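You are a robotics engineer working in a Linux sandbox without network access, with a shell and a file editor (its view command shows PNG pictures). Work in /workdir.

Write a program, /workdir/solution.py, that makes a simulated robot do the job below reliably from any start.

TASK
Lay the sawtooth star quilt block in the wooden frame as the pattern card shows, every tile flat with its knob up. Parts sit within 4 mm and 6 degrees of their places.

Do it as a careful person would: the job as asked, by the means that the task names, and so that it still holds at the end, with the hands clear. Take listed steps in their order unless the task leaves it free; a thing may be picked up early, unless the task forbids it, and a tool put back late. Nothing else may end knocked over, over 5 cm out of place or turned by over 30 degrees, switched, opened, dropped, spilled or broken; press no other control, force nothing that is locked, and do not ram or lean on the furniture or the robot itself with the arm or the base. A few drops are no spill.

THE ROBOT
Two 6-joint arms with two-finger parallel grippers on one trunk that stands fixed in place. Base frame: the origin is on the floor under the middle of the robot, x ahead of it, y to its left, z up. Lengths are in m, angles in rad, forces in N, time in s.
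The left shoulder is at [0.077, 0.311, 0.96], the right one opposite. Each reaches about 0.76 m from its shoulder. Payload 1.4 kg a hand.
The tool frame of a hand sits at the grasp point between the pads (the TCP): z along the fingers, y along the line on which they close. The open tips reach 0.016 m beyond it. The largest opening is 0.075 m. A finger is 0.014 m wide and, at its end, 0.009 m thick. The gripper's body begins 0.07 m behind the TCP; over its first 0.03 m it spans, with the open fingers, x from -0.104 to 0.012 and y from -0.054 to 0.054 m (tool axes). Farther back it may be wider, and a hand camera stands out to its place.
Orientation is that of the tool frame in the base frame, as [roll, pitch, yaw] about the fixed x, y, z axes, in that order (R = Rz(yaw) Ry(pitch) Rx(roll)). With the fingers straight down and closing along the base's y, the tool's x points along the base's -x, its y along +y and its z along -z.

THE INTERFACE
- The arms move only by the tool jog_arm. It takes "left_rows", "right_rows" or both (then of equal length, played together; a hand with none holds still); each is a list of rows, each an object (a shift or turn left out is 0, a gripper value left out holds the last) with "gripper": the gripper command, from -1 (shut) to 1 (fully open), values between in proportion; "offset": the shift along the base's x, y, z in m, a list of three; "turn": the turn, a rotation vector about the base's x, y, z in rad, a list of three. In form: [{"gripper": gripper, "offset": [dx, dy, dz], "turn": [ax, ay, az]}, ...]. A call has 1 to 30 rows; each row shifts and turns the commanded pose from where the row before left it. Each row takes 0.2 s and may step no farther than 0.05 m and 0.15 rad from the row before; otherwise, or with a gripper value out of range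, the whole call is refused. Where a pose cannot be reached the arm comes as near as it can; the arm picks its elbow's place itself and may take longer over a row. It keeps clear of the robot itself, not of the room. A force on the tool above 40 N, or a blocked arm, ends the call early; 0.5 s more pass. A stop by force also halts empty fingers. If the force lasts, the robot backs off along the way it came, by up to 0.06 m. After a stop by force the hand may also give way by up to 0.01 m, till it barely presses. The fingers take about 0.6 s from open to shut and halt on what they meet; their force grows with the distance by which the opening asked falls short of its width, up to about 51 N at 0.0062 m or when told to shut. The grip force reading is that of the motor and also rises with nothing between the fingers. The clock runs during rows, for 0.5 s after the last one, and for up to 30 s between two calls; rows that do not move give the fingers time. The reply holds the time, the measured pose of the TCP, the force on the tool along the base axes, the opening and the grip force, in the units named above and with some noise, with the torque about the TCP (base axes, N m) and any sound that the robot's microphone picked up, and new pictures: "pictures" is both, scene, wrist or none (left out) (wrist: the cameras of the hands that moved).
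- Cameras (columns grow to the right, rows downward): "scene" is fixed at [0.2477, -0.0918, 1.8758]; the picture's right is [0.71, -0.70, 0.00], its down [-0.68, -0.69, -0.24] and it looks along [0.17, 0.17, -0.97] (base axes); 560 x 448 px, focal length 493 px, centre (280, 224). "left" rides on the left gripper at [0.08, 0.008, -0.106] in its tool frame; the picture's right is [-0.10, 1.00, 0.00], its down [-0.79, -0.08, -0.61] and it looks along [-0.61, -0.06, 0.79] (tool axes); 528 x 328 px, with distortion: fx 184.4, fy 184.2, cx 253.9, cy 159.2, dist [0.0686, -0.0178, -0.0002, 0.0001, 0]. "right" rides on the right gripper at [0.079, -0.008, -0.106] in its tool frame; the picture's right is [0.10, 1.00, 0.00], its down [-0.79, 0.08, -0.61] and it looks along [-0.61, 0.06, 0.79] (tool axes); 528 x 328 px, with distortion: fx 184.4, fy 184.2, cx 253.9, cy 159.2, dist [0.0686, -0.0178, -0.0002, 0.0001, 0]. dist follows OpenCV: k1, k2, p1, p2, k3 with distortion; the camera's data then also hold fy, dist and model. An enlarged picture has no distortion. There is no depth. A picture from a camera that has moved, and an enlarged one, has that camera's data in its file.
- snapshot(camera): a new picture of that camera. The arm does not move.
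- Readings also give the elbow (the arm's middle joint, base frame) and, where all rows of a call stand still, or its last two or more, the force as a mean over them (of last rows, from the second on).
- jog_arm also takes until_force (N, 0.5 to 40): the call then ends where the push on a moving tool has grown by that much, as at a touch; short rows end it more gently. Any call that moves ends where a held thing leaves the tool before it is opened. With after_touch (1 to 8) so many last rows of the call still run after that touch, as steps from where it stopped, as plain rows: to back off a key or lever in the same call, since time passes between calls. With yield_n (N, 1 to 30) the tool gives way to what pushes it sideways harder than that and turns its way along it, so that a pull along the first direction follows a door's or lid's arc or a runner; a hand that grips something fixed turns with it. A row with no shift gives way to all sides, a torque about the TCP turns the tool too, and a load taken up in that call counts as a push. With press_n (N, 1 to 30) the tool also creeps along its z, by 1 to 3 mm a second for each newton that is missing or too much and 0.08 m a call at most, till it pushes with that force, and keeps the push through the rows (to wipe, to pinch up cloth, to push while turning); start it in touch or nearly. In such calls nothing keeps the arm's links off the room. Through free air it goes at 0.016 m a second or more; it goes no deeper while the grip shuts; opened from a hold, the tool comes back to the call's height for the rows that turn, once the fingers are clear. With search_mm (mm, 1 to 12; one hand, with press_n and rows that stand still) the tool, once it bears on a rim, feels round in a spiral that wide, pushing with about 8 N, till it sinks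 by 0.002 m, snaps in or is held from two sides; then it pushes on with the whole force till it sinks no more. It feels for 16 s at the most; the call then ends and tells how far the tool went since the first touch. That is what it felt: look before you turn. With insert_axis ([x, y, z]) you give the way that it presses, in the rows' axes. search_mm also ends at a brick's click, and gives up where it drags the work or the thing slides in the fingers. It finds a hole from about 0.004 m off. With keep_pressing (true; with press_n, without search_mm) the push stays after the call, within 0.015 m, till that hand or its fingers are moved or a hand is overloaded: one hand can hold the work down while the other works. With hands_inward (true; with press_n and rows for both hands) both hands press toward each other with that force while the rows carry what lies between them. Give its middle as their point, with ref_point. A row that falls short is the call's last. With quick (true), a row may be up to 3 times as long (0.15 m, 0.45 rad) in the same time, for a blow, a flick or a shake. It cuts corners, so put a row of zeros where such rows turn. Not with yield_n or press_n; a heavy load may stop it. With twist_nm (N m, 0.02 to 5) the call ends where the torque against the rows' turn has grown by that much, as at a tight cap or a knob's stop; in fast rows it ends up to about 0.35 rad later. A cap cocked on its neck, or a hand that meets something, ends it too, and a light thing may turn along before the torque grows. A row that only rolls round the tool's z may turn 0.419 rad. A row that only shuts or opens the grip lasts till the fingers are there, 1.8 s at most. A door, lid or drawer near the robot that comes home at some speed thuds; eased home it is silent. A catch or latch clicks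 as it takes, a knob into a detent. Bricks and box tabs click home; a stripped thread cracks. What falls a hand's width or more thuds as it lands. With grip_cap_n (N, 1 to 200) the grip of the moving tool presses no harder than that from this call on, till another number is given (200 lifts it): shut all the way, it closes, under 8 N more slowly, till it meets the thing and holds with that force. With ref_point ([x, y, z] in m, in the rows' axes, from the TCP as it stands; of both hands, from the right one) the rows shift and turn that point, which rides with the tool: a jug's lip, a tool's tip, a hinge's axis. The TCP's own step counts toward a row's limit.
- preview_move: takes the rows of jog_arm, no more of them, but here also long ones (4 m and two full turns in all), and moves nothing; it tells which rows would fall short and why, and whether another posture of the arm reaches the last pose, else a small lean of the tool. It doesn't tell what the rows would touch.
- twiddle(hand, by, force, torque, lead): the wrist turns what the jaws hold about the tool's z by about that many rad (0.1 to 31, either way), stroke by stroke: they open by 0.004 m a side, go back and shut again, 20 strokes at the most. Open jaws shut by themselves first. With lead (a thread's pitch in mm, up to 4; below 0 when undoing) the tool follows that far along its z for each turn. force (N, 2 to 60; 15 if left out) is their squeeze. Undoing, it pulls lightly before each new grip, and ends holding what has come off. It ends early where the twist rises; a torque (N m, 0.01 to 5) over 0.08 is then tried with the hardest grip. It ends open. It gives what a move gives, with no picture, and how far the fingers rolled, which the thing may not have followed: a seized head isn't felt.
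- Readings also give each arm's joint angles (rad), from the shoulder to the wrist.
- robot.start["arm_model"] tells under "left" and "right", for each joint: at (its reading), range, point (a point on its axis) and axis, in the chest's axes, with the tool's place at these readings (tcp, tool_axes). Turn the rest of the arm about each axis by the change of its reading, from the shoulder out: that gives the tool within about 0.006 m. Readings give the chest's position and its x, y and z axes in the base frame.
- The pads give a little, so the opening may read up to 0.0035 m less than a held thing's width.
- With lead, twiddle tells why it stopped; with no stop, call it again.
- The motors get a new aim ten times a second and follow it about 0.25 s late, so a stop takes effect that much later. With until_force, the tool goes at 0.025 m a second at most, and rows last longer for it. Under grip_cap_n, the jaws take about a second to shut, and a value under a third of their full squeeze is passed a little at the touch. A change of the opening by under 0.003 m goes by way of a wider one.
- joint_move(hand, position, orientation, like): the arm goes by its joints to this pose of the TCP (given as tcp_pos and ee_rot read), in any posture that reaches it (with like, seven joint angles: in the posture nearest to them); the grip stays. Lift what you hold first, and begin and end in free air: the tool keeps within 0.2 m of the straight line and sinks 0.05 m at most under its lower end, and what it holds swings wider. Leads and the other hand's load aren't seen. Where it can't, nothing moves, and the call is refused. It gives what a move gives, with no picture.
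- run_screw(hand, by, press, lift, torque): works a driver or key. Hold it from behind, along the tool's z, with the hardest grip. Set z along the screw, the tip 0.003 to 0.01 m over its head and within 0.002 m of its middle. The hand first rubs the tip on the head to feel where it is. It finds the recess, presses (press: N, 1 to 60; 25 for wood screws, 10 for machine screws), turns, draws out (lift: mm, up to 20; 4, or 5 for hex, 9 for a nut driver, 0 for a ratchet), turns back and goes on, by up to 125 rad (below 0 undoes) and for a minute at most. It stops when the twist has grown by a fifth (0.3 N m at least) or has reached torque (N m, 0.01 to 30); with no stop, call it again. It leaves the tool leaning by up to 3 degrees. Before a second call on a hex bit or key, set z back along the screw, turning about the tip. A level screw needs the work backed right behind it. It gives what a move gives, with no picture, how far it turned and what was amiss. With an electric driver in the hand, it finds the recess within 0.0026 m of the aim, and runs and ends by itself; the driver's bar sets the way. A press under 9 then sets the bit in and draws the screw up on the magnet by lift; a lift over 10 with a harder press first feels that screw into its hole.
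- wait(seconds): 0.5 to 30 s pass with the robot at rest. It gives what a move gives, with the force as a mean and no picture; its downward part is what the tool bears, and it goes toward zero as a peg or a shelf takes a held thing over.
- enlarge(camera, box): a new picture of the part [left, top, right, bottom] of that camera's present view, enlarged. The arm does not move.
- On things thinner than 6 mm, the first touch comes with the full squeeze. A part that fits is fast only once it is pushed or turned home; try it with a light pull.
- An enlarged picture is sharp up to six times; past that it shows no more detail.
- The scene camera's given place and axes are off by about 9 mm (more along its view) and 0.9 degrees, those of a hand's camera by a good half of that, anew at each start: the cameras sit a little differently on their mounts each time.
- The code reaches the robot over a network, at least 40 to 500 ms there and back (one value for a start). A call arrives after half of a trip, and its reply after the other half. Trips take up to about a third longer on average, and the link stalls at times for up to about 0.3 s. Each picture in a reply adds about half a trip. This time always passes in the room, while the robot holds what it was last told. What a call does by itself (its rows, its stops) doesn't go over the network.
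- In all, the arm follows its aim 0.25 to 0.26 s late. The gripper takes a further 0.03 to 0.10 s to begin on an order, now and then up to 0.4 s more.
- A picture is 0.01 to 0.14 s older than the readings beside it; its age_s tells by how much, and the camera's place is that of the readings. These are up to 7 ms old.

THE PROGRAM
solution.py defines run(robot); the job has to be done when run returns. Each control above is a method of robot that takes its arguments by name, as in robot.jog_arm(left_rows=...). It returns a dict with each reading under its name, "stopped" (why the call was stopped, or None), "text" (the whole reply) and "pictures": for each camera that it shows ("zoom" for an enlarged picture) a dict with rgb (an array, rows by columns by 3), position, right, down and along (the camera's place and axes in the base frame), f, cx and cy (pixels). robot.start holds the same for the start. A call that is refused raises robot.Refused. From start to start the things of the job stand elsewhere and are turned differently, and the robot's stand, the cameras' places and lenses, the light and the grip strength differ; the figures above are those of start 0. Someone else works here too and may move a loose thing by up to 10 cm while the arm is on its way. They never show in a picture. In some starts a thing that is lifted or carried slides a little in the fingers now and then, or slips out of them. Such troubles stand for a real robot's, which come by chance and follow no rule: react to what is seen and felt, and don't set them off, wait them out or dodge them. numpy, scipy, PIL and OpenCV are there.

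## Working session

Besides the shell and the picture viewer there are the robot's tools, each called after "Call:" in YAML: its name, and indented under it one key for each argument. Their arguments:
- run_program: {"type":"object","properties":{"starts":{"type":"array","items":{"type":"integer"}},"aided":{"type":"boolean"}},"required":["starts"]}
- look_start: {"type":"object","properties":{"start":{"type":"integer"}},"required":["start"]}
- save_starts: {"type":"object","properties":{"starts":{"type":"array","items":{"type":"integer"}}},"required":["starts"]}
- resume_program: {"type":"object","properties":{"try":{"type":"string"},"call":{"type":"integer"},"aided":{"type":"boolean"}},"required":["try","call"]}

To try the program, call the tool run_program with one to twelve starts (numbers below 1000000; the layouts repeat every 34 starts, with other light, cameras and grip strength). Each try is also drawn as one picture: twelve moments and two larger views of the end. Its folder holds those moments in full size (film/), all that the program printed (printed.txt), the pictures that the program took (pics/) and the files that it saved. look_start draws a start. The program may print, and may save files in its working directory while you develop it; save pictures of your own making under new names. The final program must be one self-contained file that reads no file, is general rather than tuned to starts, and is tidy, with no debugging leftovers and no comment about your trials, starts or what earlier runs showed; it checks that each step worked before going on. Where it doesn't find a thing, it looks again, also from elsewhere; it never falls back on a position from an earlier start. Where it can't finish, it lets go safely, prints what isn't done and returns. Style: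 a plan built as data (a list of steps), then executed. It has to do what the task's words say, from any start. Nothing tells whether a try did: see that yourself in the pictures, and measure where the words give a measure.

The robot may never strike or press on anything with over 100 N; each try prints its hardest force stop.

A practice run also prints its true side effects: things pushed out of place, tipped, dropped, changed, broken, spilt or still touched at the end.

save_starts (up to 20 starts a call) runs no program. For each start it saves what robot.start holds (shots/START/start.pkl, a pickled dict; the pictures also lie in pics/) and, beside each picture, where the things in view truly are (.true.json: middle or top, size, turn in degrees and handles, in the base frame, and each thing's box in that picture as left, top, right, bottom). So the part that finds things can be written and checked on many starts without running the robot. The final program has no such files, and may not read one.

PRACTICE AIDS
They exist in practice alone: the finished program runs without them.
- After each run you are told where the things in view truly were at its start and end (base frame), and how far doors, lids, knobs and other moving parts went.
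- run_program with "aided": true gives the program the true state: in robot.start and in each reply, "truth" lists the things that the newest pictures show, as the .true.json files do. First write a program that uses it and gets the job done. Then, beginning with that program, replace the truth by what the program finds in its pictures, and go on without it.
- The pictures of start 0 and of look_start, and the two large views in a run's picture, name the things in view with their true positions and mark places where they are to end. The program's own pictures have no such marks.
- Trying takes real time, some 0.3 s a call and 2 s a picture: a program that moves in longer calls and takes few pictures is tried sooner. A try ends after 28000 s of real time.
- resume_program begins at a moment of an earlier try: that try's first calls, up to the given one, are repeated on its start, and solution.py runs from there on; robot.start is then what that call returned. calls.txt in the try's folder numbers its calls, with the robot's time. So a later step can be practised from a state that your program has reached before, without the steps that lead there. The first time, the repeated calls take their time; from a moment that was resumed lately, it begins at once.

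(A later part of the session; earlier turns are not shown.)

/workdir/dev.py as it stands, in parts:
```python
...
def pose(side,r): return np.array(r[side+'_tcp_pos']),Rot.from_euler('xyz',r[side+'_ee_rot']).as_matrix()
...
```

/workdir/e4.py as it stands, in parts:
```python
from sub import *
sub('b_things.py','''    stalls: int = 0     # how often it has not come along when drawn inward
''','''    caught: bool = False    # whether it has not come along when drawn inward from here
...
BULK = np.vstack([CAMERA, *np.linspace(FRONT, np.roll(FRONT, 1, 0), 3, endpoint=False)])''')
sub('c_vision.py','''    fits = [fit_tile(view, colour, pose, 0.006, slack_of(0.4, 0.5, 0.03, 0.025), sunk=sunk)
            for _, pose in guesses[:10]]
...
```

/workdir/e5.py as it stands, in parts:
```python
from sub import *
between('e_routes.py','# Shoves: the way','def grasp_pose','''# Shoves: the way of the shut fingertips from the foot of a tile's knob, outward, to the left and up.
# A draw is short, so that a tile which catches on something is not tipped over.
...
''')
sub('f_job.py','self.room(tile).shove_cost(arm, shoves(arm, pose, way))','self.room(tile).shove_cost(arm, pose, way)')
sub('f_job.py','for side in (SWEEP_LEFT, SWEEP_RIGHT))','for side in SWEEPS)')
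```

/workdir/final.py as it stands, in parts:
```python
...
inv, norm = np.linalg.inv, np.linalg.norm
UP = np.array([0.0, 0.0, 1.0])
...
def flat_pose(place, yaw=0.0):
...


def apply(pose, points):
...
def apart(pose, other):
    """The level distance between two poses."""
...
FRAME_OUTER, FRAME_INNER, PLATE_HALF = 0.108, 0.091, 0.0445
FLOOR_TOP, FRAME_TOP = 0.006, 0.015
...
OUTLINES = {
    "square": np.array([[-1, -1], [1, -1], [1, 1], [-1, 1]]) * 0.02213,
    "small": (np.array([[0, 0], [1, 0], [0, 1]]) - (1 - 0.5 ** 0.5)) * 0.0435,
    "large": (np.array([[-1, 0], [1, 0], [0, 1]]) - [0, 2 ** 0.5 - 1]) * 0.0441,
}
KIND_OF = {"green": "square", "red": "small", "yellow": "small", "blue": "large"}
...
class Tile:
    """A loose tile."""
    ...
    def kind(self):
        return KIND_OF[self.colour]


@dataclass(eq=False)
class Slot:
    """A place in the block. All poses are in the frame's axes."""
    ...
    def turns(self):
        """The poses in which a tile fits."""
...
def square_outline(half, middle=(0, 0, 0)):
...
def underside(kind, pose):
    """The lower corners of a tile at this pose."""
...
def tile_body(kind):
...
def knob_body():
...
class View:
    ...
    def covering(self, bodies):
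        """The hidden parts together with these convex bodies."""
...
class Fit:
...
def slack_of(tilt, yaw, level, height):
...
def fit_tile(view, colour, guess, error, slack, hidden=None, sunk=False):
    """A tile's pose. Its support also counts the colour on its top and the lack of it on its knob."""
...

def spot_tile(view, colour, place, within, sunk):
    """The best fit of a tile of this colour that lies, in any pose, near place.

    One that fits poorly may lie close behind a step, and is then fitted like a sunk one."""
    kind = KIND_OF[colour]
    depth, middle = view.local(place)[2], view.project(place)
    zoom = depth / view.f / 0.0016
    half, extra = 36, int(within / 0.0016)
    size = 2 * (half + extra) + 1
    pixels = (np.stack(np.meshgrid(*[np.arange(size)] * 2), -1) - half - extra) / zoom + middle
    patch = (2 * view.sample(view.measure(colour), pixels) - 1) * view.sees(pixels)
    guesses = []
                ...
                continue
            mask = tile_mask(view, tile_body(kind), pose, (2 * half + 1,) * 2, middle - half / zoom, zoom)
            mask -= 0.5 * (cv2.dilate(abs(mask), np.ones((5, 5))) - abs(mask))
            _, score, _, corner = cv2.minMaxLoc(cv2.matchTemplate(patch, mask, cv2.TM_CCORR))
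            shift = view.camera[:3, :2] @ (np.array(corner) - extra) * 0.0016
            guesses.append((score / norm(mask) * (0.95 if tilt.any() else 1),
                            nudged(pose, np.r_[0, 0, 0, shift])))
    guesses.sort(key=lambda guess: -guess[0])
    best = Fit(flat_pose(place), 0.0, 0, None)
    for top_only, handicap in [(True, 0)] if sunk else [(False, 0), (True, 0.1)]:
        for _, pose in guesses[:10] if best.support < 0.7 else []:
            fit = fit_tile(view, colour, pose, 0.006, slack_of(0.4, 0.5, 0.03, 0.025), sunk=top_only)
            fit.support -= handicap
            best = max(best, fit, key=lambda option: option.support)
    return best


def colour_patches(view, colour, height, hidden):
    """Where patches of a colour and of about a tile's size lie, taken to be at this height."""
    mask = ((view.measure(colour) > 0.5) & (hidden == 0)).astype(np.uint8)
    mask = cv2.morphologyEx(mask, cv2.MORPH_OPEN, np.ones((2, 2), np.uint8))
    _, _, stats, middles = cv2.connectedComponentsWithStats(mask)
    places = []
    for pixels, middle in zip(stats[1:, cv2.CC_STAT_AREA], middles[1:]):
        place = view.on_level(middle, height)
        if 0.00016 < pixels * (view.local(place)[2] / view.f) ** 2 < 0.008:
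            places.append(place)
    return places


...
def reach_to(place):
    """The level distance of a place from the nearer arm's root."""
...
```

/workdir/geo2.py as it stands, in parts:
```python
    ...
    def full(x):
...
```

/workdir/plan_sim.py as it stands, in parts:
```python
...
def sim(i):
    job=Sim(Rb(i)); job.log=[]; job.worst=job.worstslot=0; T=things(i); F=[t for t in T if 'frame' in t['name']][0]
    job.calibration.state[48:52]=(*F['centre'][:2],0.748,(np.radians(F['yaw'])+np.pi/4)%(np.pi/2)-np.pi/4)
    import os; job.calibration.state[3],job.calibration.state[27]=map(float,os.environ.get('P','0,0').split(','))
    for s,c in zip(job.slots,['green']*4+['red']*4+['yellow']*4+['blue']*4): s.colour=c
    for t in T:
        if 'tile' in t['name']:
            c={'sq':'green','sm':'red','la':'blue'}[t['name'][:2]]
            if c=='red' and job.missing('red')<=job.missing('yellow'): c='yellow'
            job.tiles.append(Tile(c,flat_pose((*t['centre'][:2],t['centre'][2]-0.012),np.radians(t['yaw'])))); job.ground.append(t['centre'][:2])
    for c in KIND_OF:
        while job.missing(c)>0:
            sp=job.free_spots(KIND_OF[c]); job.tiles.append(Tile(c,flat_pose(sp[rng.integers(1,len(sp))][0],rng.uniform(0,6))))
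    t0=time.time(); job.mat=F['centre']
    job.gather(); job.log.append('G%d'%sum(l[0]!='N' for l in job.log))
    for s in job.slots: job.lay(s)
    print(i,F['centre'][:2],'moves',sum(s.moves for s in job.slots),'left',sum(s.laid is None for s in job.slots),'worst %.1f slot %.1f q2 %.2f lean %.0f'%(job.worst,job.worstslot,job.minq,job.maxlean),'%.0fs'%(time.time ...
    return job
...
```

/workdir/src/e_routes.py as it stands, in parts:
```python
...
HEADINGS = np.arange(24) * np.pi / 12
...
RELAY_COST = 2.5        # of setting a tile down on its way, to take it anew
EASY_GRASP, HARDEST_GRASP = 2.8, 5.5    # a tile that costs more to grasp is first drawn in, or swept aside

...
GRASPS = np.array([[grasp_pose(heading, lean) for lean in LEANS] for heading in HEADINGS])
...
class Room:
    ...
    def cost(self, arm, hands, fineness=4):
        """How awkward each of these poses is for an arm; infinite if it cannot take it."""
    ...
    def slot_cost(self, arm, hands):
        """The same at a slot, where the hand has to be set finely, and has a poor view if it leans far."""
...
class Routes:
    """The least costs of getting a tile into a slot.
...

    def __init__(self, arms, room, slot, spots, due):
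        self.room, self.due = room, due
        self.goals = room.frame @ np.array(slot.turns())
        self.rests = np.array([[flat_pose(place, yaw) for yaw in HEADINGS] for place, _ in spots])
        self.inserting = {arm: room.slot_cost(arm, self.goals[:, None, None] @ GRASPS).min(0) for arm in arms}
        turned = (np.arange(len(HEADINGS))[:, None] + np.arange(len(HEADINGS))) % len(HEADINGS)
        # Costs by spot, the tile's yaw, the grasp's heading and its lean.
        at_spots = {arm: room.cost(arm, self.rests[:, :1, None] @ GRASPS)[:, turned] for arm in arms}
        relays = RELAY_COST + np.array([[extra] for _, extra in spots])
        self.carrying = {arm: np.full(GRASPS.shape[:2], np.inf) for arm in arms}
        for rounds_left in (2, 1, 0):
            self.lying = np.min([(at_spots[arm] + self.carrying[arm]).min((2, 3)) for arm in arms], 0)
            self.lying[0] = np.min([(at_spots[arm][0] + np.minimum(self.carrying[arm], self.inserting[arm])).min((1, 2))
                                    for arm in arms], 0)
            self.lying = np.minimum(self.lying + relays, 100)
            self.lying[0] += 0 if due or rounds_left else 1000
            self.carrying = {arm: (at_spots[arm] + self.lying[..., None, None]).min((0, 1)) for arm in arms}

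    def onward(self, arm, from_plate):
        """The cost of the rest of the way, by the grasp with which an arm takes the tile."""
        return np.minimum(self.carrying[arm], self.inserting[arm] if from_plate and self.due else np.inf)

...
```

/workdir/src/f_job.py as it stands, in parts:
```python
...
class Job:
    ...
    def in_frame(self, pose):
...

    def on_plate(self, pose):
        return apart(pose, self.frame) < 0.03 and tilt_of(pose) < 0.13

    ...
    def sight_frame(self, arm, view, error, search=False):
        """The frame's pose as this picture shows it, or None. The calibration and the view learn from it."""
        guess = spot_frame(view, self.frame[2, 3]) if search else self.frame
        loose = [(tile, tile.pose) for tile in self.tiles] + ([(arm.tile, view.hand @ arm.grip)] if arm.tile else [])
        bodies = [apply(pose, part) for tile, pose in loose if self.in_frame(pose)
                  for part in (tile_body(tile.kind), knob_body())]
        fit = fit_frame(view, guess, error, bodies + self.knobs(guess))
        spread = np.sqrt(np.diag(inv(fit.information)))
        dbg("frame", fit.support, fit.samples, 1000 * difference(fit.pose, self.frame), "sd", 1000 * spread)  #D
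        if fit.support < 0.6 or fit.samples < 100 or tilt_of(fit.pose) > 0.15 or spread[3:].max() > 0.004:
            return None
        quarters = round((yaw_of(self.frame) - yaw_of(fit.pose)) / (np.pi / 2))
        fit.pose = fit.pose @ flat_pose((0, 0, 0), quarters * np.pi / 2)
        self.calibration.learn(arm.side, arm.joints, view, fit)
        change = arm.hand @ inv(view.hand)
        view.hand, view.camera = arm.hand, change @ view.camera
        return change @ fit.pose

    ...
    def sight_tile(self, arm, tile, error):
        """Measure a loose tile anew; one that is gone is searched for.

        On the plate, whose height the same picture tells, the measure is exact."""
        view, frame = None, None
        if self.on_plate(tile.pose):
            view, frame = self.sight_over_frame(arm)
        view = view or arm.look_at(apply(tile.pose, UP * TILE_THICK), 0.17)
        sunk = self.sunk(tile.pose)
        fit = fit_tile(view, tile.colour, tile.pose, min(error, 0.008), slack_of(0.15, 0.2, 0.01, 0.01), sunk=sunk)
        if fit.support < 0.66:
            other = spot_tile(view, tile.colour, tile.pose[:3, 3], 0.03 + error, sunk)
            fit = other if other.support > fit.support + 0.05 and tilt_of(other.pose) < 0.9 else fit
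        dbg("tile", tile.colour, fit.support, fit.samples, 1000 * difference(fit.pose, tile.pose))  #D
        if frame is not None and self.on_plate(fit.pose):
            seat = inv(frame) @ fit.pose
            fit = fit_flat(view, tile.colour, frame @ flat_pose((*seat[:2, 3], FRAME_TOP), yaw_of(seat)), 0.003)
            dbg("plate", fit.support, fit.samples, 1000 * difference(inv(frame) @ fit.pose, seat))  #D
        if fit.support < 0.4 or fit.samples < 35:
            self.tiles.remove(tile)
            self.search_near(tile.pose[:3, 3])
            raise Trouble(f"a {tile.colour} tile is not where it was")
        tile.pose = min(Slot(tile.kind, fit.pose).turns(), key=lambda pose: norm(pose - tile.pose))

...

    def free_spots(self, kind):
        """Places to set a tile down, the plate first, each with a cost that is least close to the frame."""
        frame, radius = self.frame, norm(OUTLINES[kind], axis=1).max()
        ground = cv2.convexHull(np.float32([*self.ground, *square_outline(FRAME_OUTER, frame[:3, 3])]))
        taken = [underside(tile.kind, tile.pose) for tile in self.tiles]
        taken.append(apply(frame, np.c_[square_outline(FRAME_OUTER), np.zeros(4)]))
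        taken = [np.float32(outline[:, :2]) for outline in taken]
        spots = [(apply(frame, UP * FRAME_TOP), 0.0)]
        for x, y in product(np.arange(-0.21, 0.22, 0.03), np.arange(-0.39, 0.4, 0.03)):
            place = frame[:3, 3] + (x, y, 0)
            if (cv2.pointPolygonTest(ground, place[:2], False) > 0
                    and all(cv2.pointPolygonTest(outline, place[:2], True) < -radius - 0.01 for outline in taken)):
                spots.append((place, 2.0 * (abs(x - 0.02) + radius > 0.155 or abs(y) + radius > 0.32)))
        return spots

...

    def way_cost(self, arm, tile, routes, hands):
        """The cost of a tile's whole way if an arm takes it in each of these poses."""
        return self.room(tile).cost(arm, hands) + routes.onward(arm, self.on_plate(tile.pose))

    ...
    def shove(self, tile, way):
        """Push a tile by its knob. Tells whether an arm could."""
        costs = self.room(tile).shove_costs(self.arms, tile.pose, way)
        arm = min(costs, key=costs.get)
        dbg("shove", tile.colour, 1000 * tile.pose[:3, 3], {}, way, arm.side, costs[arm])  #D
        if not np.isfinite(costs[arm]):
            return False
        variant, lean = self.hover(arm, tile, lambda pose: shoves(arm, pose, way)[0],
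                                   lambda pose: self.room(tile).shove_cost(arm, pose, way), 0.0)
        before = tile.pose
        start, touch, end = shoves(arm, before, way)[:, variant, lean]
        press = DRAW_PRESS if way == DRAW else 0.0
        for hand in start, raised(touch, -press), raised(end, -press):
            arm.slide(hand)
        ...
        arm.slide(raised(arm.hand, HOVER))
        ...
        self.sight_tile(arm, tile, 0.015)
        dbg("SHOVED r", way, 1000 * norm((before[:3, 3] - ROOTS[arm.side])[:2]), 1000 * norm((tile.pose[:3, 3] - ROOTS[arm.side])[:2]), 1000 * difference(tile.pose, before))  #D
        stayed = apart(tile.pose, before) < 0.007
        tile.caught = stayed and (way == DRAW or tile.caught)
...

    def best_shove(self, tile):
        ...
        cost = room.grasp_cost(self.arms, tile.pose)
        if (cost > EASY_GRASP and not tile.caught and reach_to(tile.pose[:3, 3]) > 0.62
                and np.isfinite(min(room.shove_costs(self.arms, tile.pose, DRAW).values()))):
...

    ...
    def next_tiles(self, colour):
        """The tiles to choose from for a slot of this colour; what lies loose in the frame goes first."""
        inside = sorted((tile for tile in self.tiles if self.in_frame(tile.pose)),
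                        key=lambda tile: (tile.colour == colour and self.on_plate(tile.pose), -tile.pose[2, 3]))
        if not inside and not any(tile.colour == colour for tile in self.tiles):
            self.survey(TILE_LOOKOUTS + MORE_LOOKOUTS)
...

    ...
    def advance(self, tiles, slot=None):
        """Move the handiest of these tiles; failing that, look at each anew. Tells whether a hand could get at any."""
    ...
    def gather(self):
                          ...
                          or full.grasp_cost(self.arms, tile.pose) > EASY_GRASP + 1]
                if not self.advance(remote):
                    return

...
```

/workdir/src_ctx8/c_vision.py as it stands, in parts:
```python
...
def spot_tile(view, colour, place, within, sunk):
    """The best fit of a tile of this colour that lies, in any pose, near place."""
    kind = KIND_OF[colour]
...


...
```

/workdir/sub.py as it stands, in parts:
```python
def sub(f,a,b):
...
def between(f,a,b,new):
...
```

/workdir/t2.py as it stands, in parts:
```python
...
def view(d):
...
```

View /workdir/v/a.png

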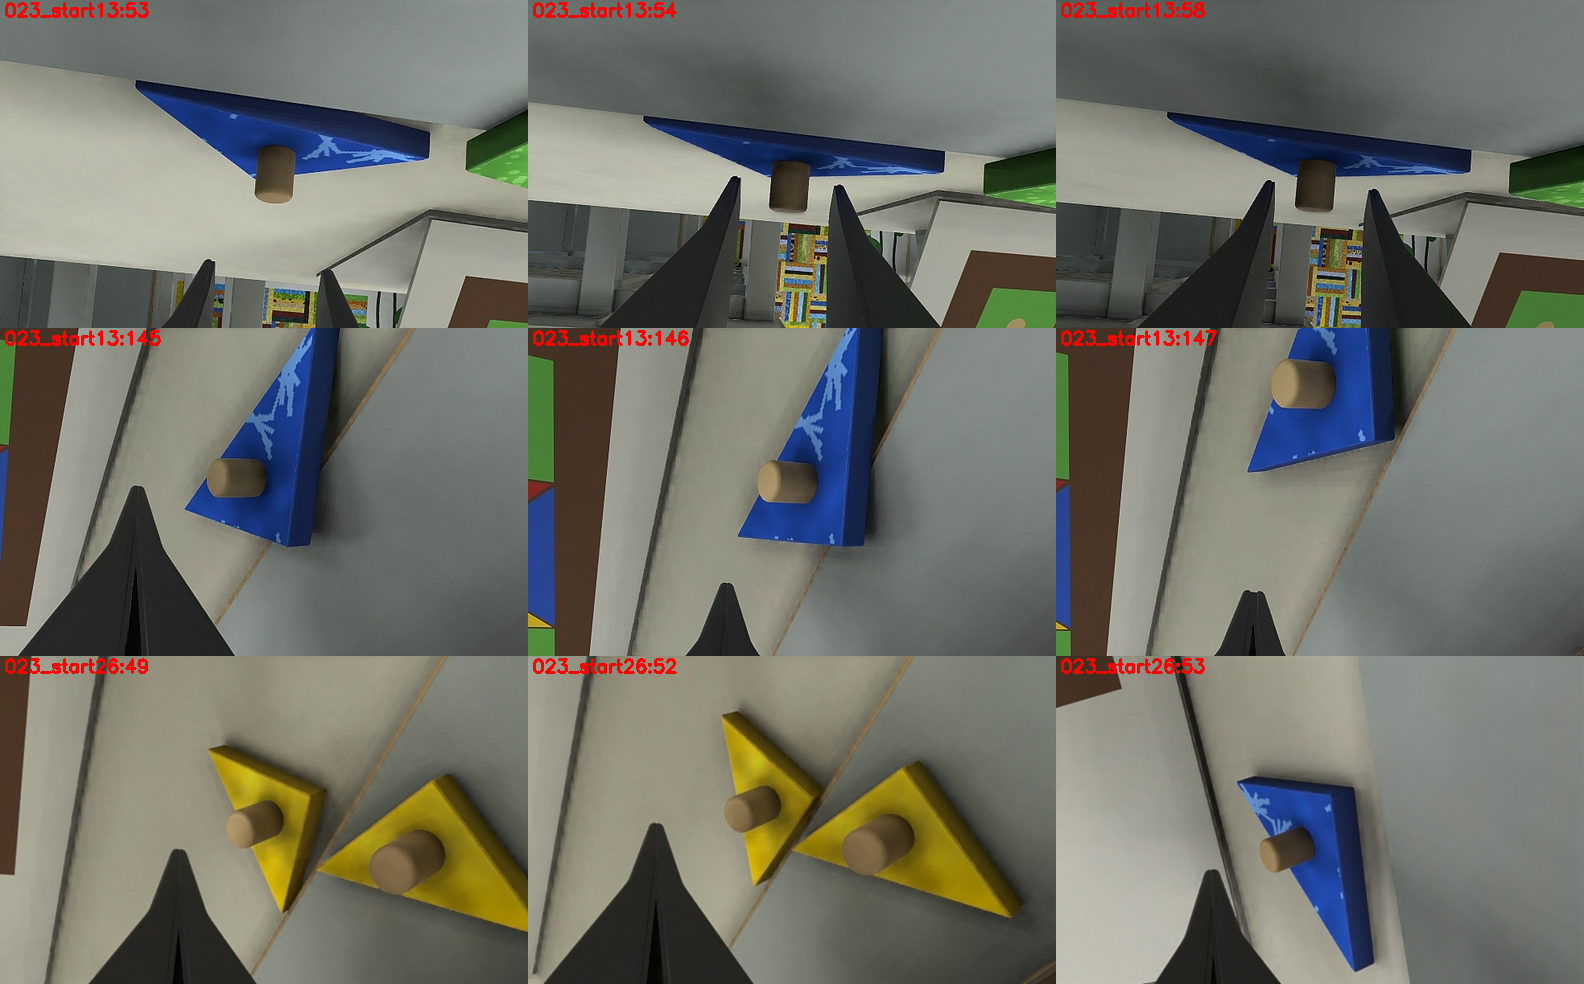

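```bash
cd /workdir
cat > e6.py <<'EOF'
from sub import *
between('c_vision.py','    best = Fit(flat_pose(place), 0.0, 0, None)','def colour_patches','''    poses = [pose for _, pose in guesses[:10]] or [flat_pose(place)]
    return fit_loose(view, colour, poses, 0.006, slack_of(0.4, 0.5, 0.03, 0.025), sunk)


''')
sub('c_vision.py','''    """The best fit of a tile of this colour that lies, in any pose, near place.

    One that fits poorly may lie close behind a step, and is then fitted like a sunk one."""''','''    """The best fit of a tile of this colour that lies, in any pose, near place."""''')
sub('c_vision.py','''def spot_tile(''','''def fit_loose(view, colour, guesses, error, slack, sunk):
    """The best fit of a loose tile. One that fits poorly may lie close behind a step, and so look sunk."""
    def best(top_only):
        fits = [fit_tile(view, colour, guess, error, slack, sunk=top_only) for guess in guesses]
        return max(fits, key=lambda fit: fit.support)

    fit = best(sunk)
    if sunk or fit.support > 0.7:
        return fit
    top = best(True)
    top.support -= 0.1
    return top if top.support > fit.support else fit


def spot_tile(''')
sub('f_job.py','''        sunk = self.sunk(tile.pose)
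        fit = fit_tile(view, tile.colour, tile.pose, min(error, 0.008), slack_of(0.15, 0.2, 0.01, 0.01), sunk=sunk)
        if fit.support < 0.66:''','''        view.hidden = view.covering([body for other in self.tiles if other is not tile and apart(other.pose, tile.pose) < 0.1
                                     for body in other.bodies()])
        sunk = self.sunk(tile.pose)
        fit = fit_loose(view, tile.colour, [tile.pose], min(error, 0.008), slack_of(0.15, 0.2, 0.01, 0.01), sunk)
        if fit.support < 0.64:''')
sub('b_things.py','''        return KIND_OF[self.colour]
''','''        return KIND_OF[self.colour]

    def bodies(self):
        return [apply(self.pose, body) for body in (tile_body(self.kind), knob_body())]
''')
sub('f_job.py','''        loose = [(tile, tile.pose) for tile in self.tiles] + ([(arm.tile, view.hand @ arm.grip)] if arm.tile else [])
        bodies = [apply(pose, part) for tile, pose in loose if self.in_frame(pose)
                  for part in (tile_body(tile.kind), knob_body())]
''','''        loose = self.tiles + ([Tile(arm.tile.colour, view.hand @ arm.grip)] if arm.tile else [])
        bodies = [body for tile in loose if self.in_frame(tile.pose) for body in tile.bodies()]
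''')
sub('f_job.py','apart(tile.pose, before) < 0.007','apart(tile.pose, before) < 0.0045')
# spots and routes
between('f_job.py','    def free_spots(self','    def way_cost','''    def free_spots(self, tile):
        """Places to set a tile down, the plate first, each with a cost.

        That is least close to the frame and out of the way to the tiles that lie far out."""
        frame, radius = self.frame, norm(OUTLINES[tile.kind], axis=1).max()
        ground = cv2.convexHull(np.float32([*self.ground, *square_outline(FRAME_OUTER, frame[:3, 3])]))
        taken = [underside(other.kind, other.pose) for other in self.tiles]
        taken.append(apply(frame, np.c_[square_outline(FRAME_OUTER), np.zeros(4)]))
        taken = [np.float32(outline[:, :2]) for outline in taken]
        far = [other.pose[:3, 3] for other in self.tiles if other is not tile and reach_to(other.pose[:3, 3]) > FAR]
        spots = [(apply(frame, UP * FRAME_TOP), 0.0)]
        for x, y in product(np.arange(-0.21, 0.22, 0.03), np.arange(-0.39, 0.4, 0.03)):
            place = frame[:3, 3] + (x, y, 0)
            if (cv2.pointPolygonTest(ground, place[:2], False) > 0
                    and all(cv2.pointPolygonTest(outline, place[:2], True) < -radius - 0.01 for outline in taken)):
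                outlying = abs(x - 0.02) + radius > 0.155 or abs(y) + radius > 0.32
                spots.append((place, 4 * outlying + 2 * any(norm(place - other) < 0.2 for other in far)))
        return spots

    def routes(self, tile, slot):
        """The routes of a tile into this slot or, if it is not due there, later into its own next one."""
        own = [other for other in self.slots if other.colour == tile.colour]
        inside = self.inside()
        due = slot in own and inside in ([], [tile])
        slot = slot if slot in own else min(own, key=lambda other: other.laid is not None)
        room = self.room(tile if tile in inside else None)
        return Routes(self.arms, room, slot, self.free_spots(tile), due, plate_free=not inside)

''')
sub('f_job.py','''    def on_plate(self, pose):''','''    def inside(self):
        """The loose tiles in the frame, the highest first."""
        return sorted((tile for tile in self.tiles if self.in_frame(tile.pose)), key=lambda tile: -tile.pose[2, 3])

    def on_plate(self, pose):''')
sub('f_job.py','''        inside = sorted((tile for tile in self.tiles if self.in_frame(tile.pose)),
                        key=lambda tile: (tile.colour == colour and self.on_plate(tile.pose), -tile.pose[2, 3]))
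''','''        inside = sorted(self.inside(), key=lambda tile: tile.colour == colour and self.on_plate(tile.pose))
''')
sub('f_job.py','reach_to(tile.pose[:3, 3]) > 0.62','reach_to(tile.pose[:3, 3]) > FAR')
sub('f_job.py','if not self.advance(remote):','if not self.advance(self.inside()[:1] or remote):')
sub('e_routes.py','''EASY_GRASP, HARDEST''','''FAR = 0.62              # from the nearer arm's root
EASY_GRASP, HARDEST''')
between('e_routes.py','    def __init__(self, arms, room, slot, spots, due):','    def onward(','''    def __init__(self, arms, room, slot, spots, due, plate_free):
        self.room, self.due = room, due
        self.goals = room.frame @ np.array(slot.turns())
        self.rests = np.array([[flat_pose(place, yaw) for yaw in HEADINGS] for place, _ in spots])
        self.inserting = {arm: room.slot_cost(arm, self.goals[:, None, None] @ GRASPS).min(0) for arm in arms}
        turned = (np.arange(len(HEADINGS))[:, None] + np.arange(len(HEADINGS))) % len(HEADINGS)
        # Costs by spot, the tile's yaw, the grasp's heading and its lean.
        at_spots = {arm: room.cost(arm, self.rests[:, :1, None] @ GRASPS)[:, turned] for arm in arms}
        relays = RELAY_COST + np.array([[extra] for _, extra in spots])

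        def lying(onward):
            """By spot and yaw, the cost from there on."""
            return np.minimum(relays + np.min([(at_spots[arm] + onward[arm]).min((2, 3)) for arm in arms], 0), 100)

        def carrying():
            """By arm and grasp, the cost of setting the tile down and from there on."""
            return {arm: (at_spots[arm] + self.lying[..., None, None]).min((0, 1)) for arm in arms}

        self.lying, straight_in = np.full(self.rests.shape[:2], 100.0), lying(self.inserting)[0]
        for _ in range(3):
            self.lying = lying(carrying())
            self.lying[0] = np.minimum(self.lying[0], straight_in)
        if not due:
            self.lying[0] = 1000
            self.lying[0] = lying(carrying())[0] if plate_free else 1000
        self.carrying = carrying()

''')
EOF
python3 e6.py && python3 build.py && sed -i 's/job.free_spots(KIND_OF\[c\])/job.free_spots(Tile(c,None))/; s/<.007/<.0045/' plan_sim.py && (P=-0.056,0 OMP_NUM_THREADS=1 timeout 550 python3 plan_sim.py 13 > o1.txt 2>&1 &  P=0,0 OMP_NUM_THREADS=1 timeout 550 python3 plan_sim.py 31 > o2.txt 2>&1; wait); cat o1.txt o2.txt | cut -c1-1000; awk 'length>120' final.py
```

```text
13 [0.52, -0.09] moves 32 left 0 worst 4.8 slot 1.2 q2 1.12 lean 36 15s Wl+0 51/1.6(670 30) Wl+0 58/2.8(742 141) Wl+0 54/2.1(728 144) Wl+0 54/1.8(720 146) Wl+1 51/1.9(720 146) Wl+0 54/1.8(726 183) Wl+0 51/1.7(720 184) Tl47/4.6*0.43>T1.1 Wr+0 56/2.3(766 -283) Wr+0 48/2.3(752 -283) Wr+0 51/1.8(737 -284) Wr+0 56/3.7(720 -14) Wr-1 54/4.2(720 -14) Wr+0 58/3.7(732 -49) Wr+0 54/2.7(720 -54) Wr-1 51/3.1(720 -54) Wr+0 51/2.6(730 -90) Wr+0 51/2.1(720 -93) Wr-1 48/2.3(720 -93) Wr+0 51/2.0(728 -130) Wr+0 48/1.7(720 -132) Tr47/4.8*0.57>T1.8 G23 Tl47/3.0*0.68>P1.0 Tr44/2.4*0.71>P0.8
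Wl+0 51/1.6(670 30) Wl+0 58/2.8(742 141) Wl+0 54/2.1(728 144) Wl+0 54/1.8(720 146) Wl+1 51/1.9(720 146) Wl+0 54/1.8(726 183) Wl+0 51/1.7(720 184) Tl47/4.6*0.43>T1.1 Wr+0 56/2.3(766 -283) Wr+0 48/2.3(752 -283) Wr+0 51/1.8(737 -284) Wr+0 56/3.7(720 -14) Wr-1 54/4.2(720 -14) Wr+0 58/3.7(732 -49) Wr+0 54/2.7(720 -54) Tr44/2.2>T0.9 Wr-1 51/3.1(720 -54) Wr+0 51/2.6(730 -90) Wr+0 51/2.1(720 -93) Wr-1 48/2.3(720 -93) Wr+0 51/2.0(728 -130) Wr+0 48/1.7(720 -132) Tr47/4.8*0.57>T1.8 G23 Tr18/0.2>P0.2 Pr35/0.5>S1.2 | Tr18/0.1>P0.2 Pr18/0.2>S0.2 | Tl40/0.8>P1.0 Pr18/0.2>S0.1 | Tr40/1.7>P0.7 Pr30/0.4>S0.4 | Tr18/0.1>P0.2 Pr35/0.5>S0.9 | Tr18/0.2>P0.2 Pr18/0.2>S0.2 | Tr18/0.2>P0.2 Pr18/0.2>S0.3 | Tl47/3.0*0.68>P1.0 Pr24/0.4>S0.3 | Tr18/0.2>P0.2 Pr30/0.4>S0.4 | Tr18/0.2>P0.2 Pr30/0.4>S0.6 | Tr30/0.4>P0.4 Pr18/0.2>S0.2 | Tr35/0.9>P0.5 Pr18/0.2>S0.2 | Tr30/0.5>P0.6 Pr35/0.8>S0.7 | Tr40/1.1>P1.0 Pr24/0.3>S0.5 | Tl40/0.8>P1.0 Pr18/0.2>S0.3 | Tr44/2.4*0.71>P0.8 Pr18/0.3>S0.3 |
31 [0.52, -0.19] moves 32 left 0 worst 4.1 slot 0.4 q2 1.19 lean 31 13s Wr+0 58/2.2(757 -333) Wr+0 48/1.7(743 -332) Wr+0 48/3.4(750 -421) Wr+0 45/2.6(736 -419) Wr+0 45/1.9(722 -416) Wr+0 54/2.2(754 -186) Wr+0 51/1.9(740 -188) Wr+0 45/1.6(726 -191) Wr+0 45/1.5(720 -192) Tr44/4.1*0.59>T0.9 G10 Tr47/2.7*0.78>P1.0 Tr40/2.0*0.76>P0.8 Tr47/2.7*0.76>P1.0 Tr44/2.5*0.78>P0.8
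Wr+0 58/2.2(757 -333) Wr+0 48/1.7(743 -332) Wr+0 48/3.4(750 -421) Wr+0 45/2.6(736 -419) Wr+0 45/1.9(722 -416) Wr+0 54/2.2(754 -186) Wr+0 51/1.9(740 -188) Wr+0 45/1.6(726 -191) Wr+0 45/1.5(720 -192) Tr44/4.1*0.59>T0.9 G10 Tr12/0.1>P0.1 Pr30/0.4>S0.4 | Tr35/0.7>P0.5 Pr12/0.1>S0.1 | Tr47/2.7*0.78>P1.0 Pr12/0.1>S0.1 | Tl47/1.6>P2.3 Pr24/0.3>S0.3 | Tr12/0.2>P0.1 Pr24/0.3>S0.4 | Tr40/2.0*0.76>P0.8 Pr12/0.1>S0.2 | Tr47/2.7*0.76>P1.0 Pr0/0.2>S0.0 | Tl47/1.1>P2.7 Pr18/0.2>S0.2 | Tr12/0.1>P0.1 Pr24/0.3>S0.3 | Tr12/0.1>P0.1 Pr24/0.3>S0.3 | Tr18/0.2>P0.1 Pr12/0.1>S0.1 | Tr18/0.2>P0.1 Pr0/0.2>S0.1 | Tr12/0.1>P0.1 Pr30/0.4>S0.4 | Tr18/0.2>P0.2 Pr18/0.1>S0.2 | Tr35/0.8>P0.5 Pr12/0.1>S0.1 | Tr44/2.5*0.78>P0.8 Pr12/0.1>S0.1 |
    scores = peaks * np.where(marks[:, None] == FACE_ENDS, reach + 1 - offsets, signs * (1 - 0.4 * (offsets / reach) ** 2))
            bodies.append(apply(self.frame, prism(ring(12)[:, :2] * (PLATE_HALF + 0.003), FRAME_TOP, FRAME_TOP + 0.001)))
        view.hidden = view.covering([body for other in self.tiles if other is not tile and apart(other.pose, tile.pose) < 0.1
        """Lower the held tile, which is this high over the rim, into the frame. Gives the frame's pose once it is in."""
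```

```bash
cd /workdir && ls && wc -l src/*.py final.py
```

```text
L.py
P19.pkl
R.py
__pycache__
ana1.py
ana2.py
ana3.py
bodymap.npz
build.py
cal.pkl
chk.py
debug.py
dev.py
e1.py
e2.py
e3.py
e4.py
e5.py
e6.py
e8a.py
exp.txt
exp_hand.txt
ff_009_start0.pkl
ff_009_start3.pkl
ff_009_start5.pkl
ff_009_start7.pkl
ff_009_start9.pkl
ffits.pkl
final.py
geo1.py
geo2.py
ins.py
kin.npy
kin0.py
mont.py
o1.txt
o2.txt
pics
plan_sim.py
quilt.py
rim.npy
runs
seg.py
sh.py
shots
solution.py
src
src_ctx3
src_ctx4
src_ctx5
src_ctx7
src_ctx8
start0
sub.py
t1.py
t10.py
t11.py
t12.py
t13.py
t14.py
t15.py
t16.py
t17.py
t18.py
t2.py
t20.py
t21.py
t22.py
t23.py
t24.py
t25.py
t26.py
t27.py
t28.py
t29.py
t3.py
t30.py
t31.py
t32.py
t33.py
t34.py
t35.py
t36.py
t37.py
t38.py
t39.py
t3b.py
t4.py
t40.py
t41.py
t42.py
t43.py
t44.py
t45.py
t46.py
t47.py
t48.py
t49.py
t5.py
t50.py
t51.py
t52.py
t53.py
t54.py
t55.py
t56.py
t57.py
t58.py
t59.py
t6.py
t60.py
t61.py
t62.py
t7.py
t8.py
t9.py
tfits.pkl
tips.pkl
truth.py
v
    81 src/a_geometry.py
   192 src/b_things.py
   313 src/c_vision.py
   403 src/d_arm.py
   177 src/e_routes.py
   700 src/f_job.py
     2 src/g_dev.py
  1828 final.py
  3696 total
```

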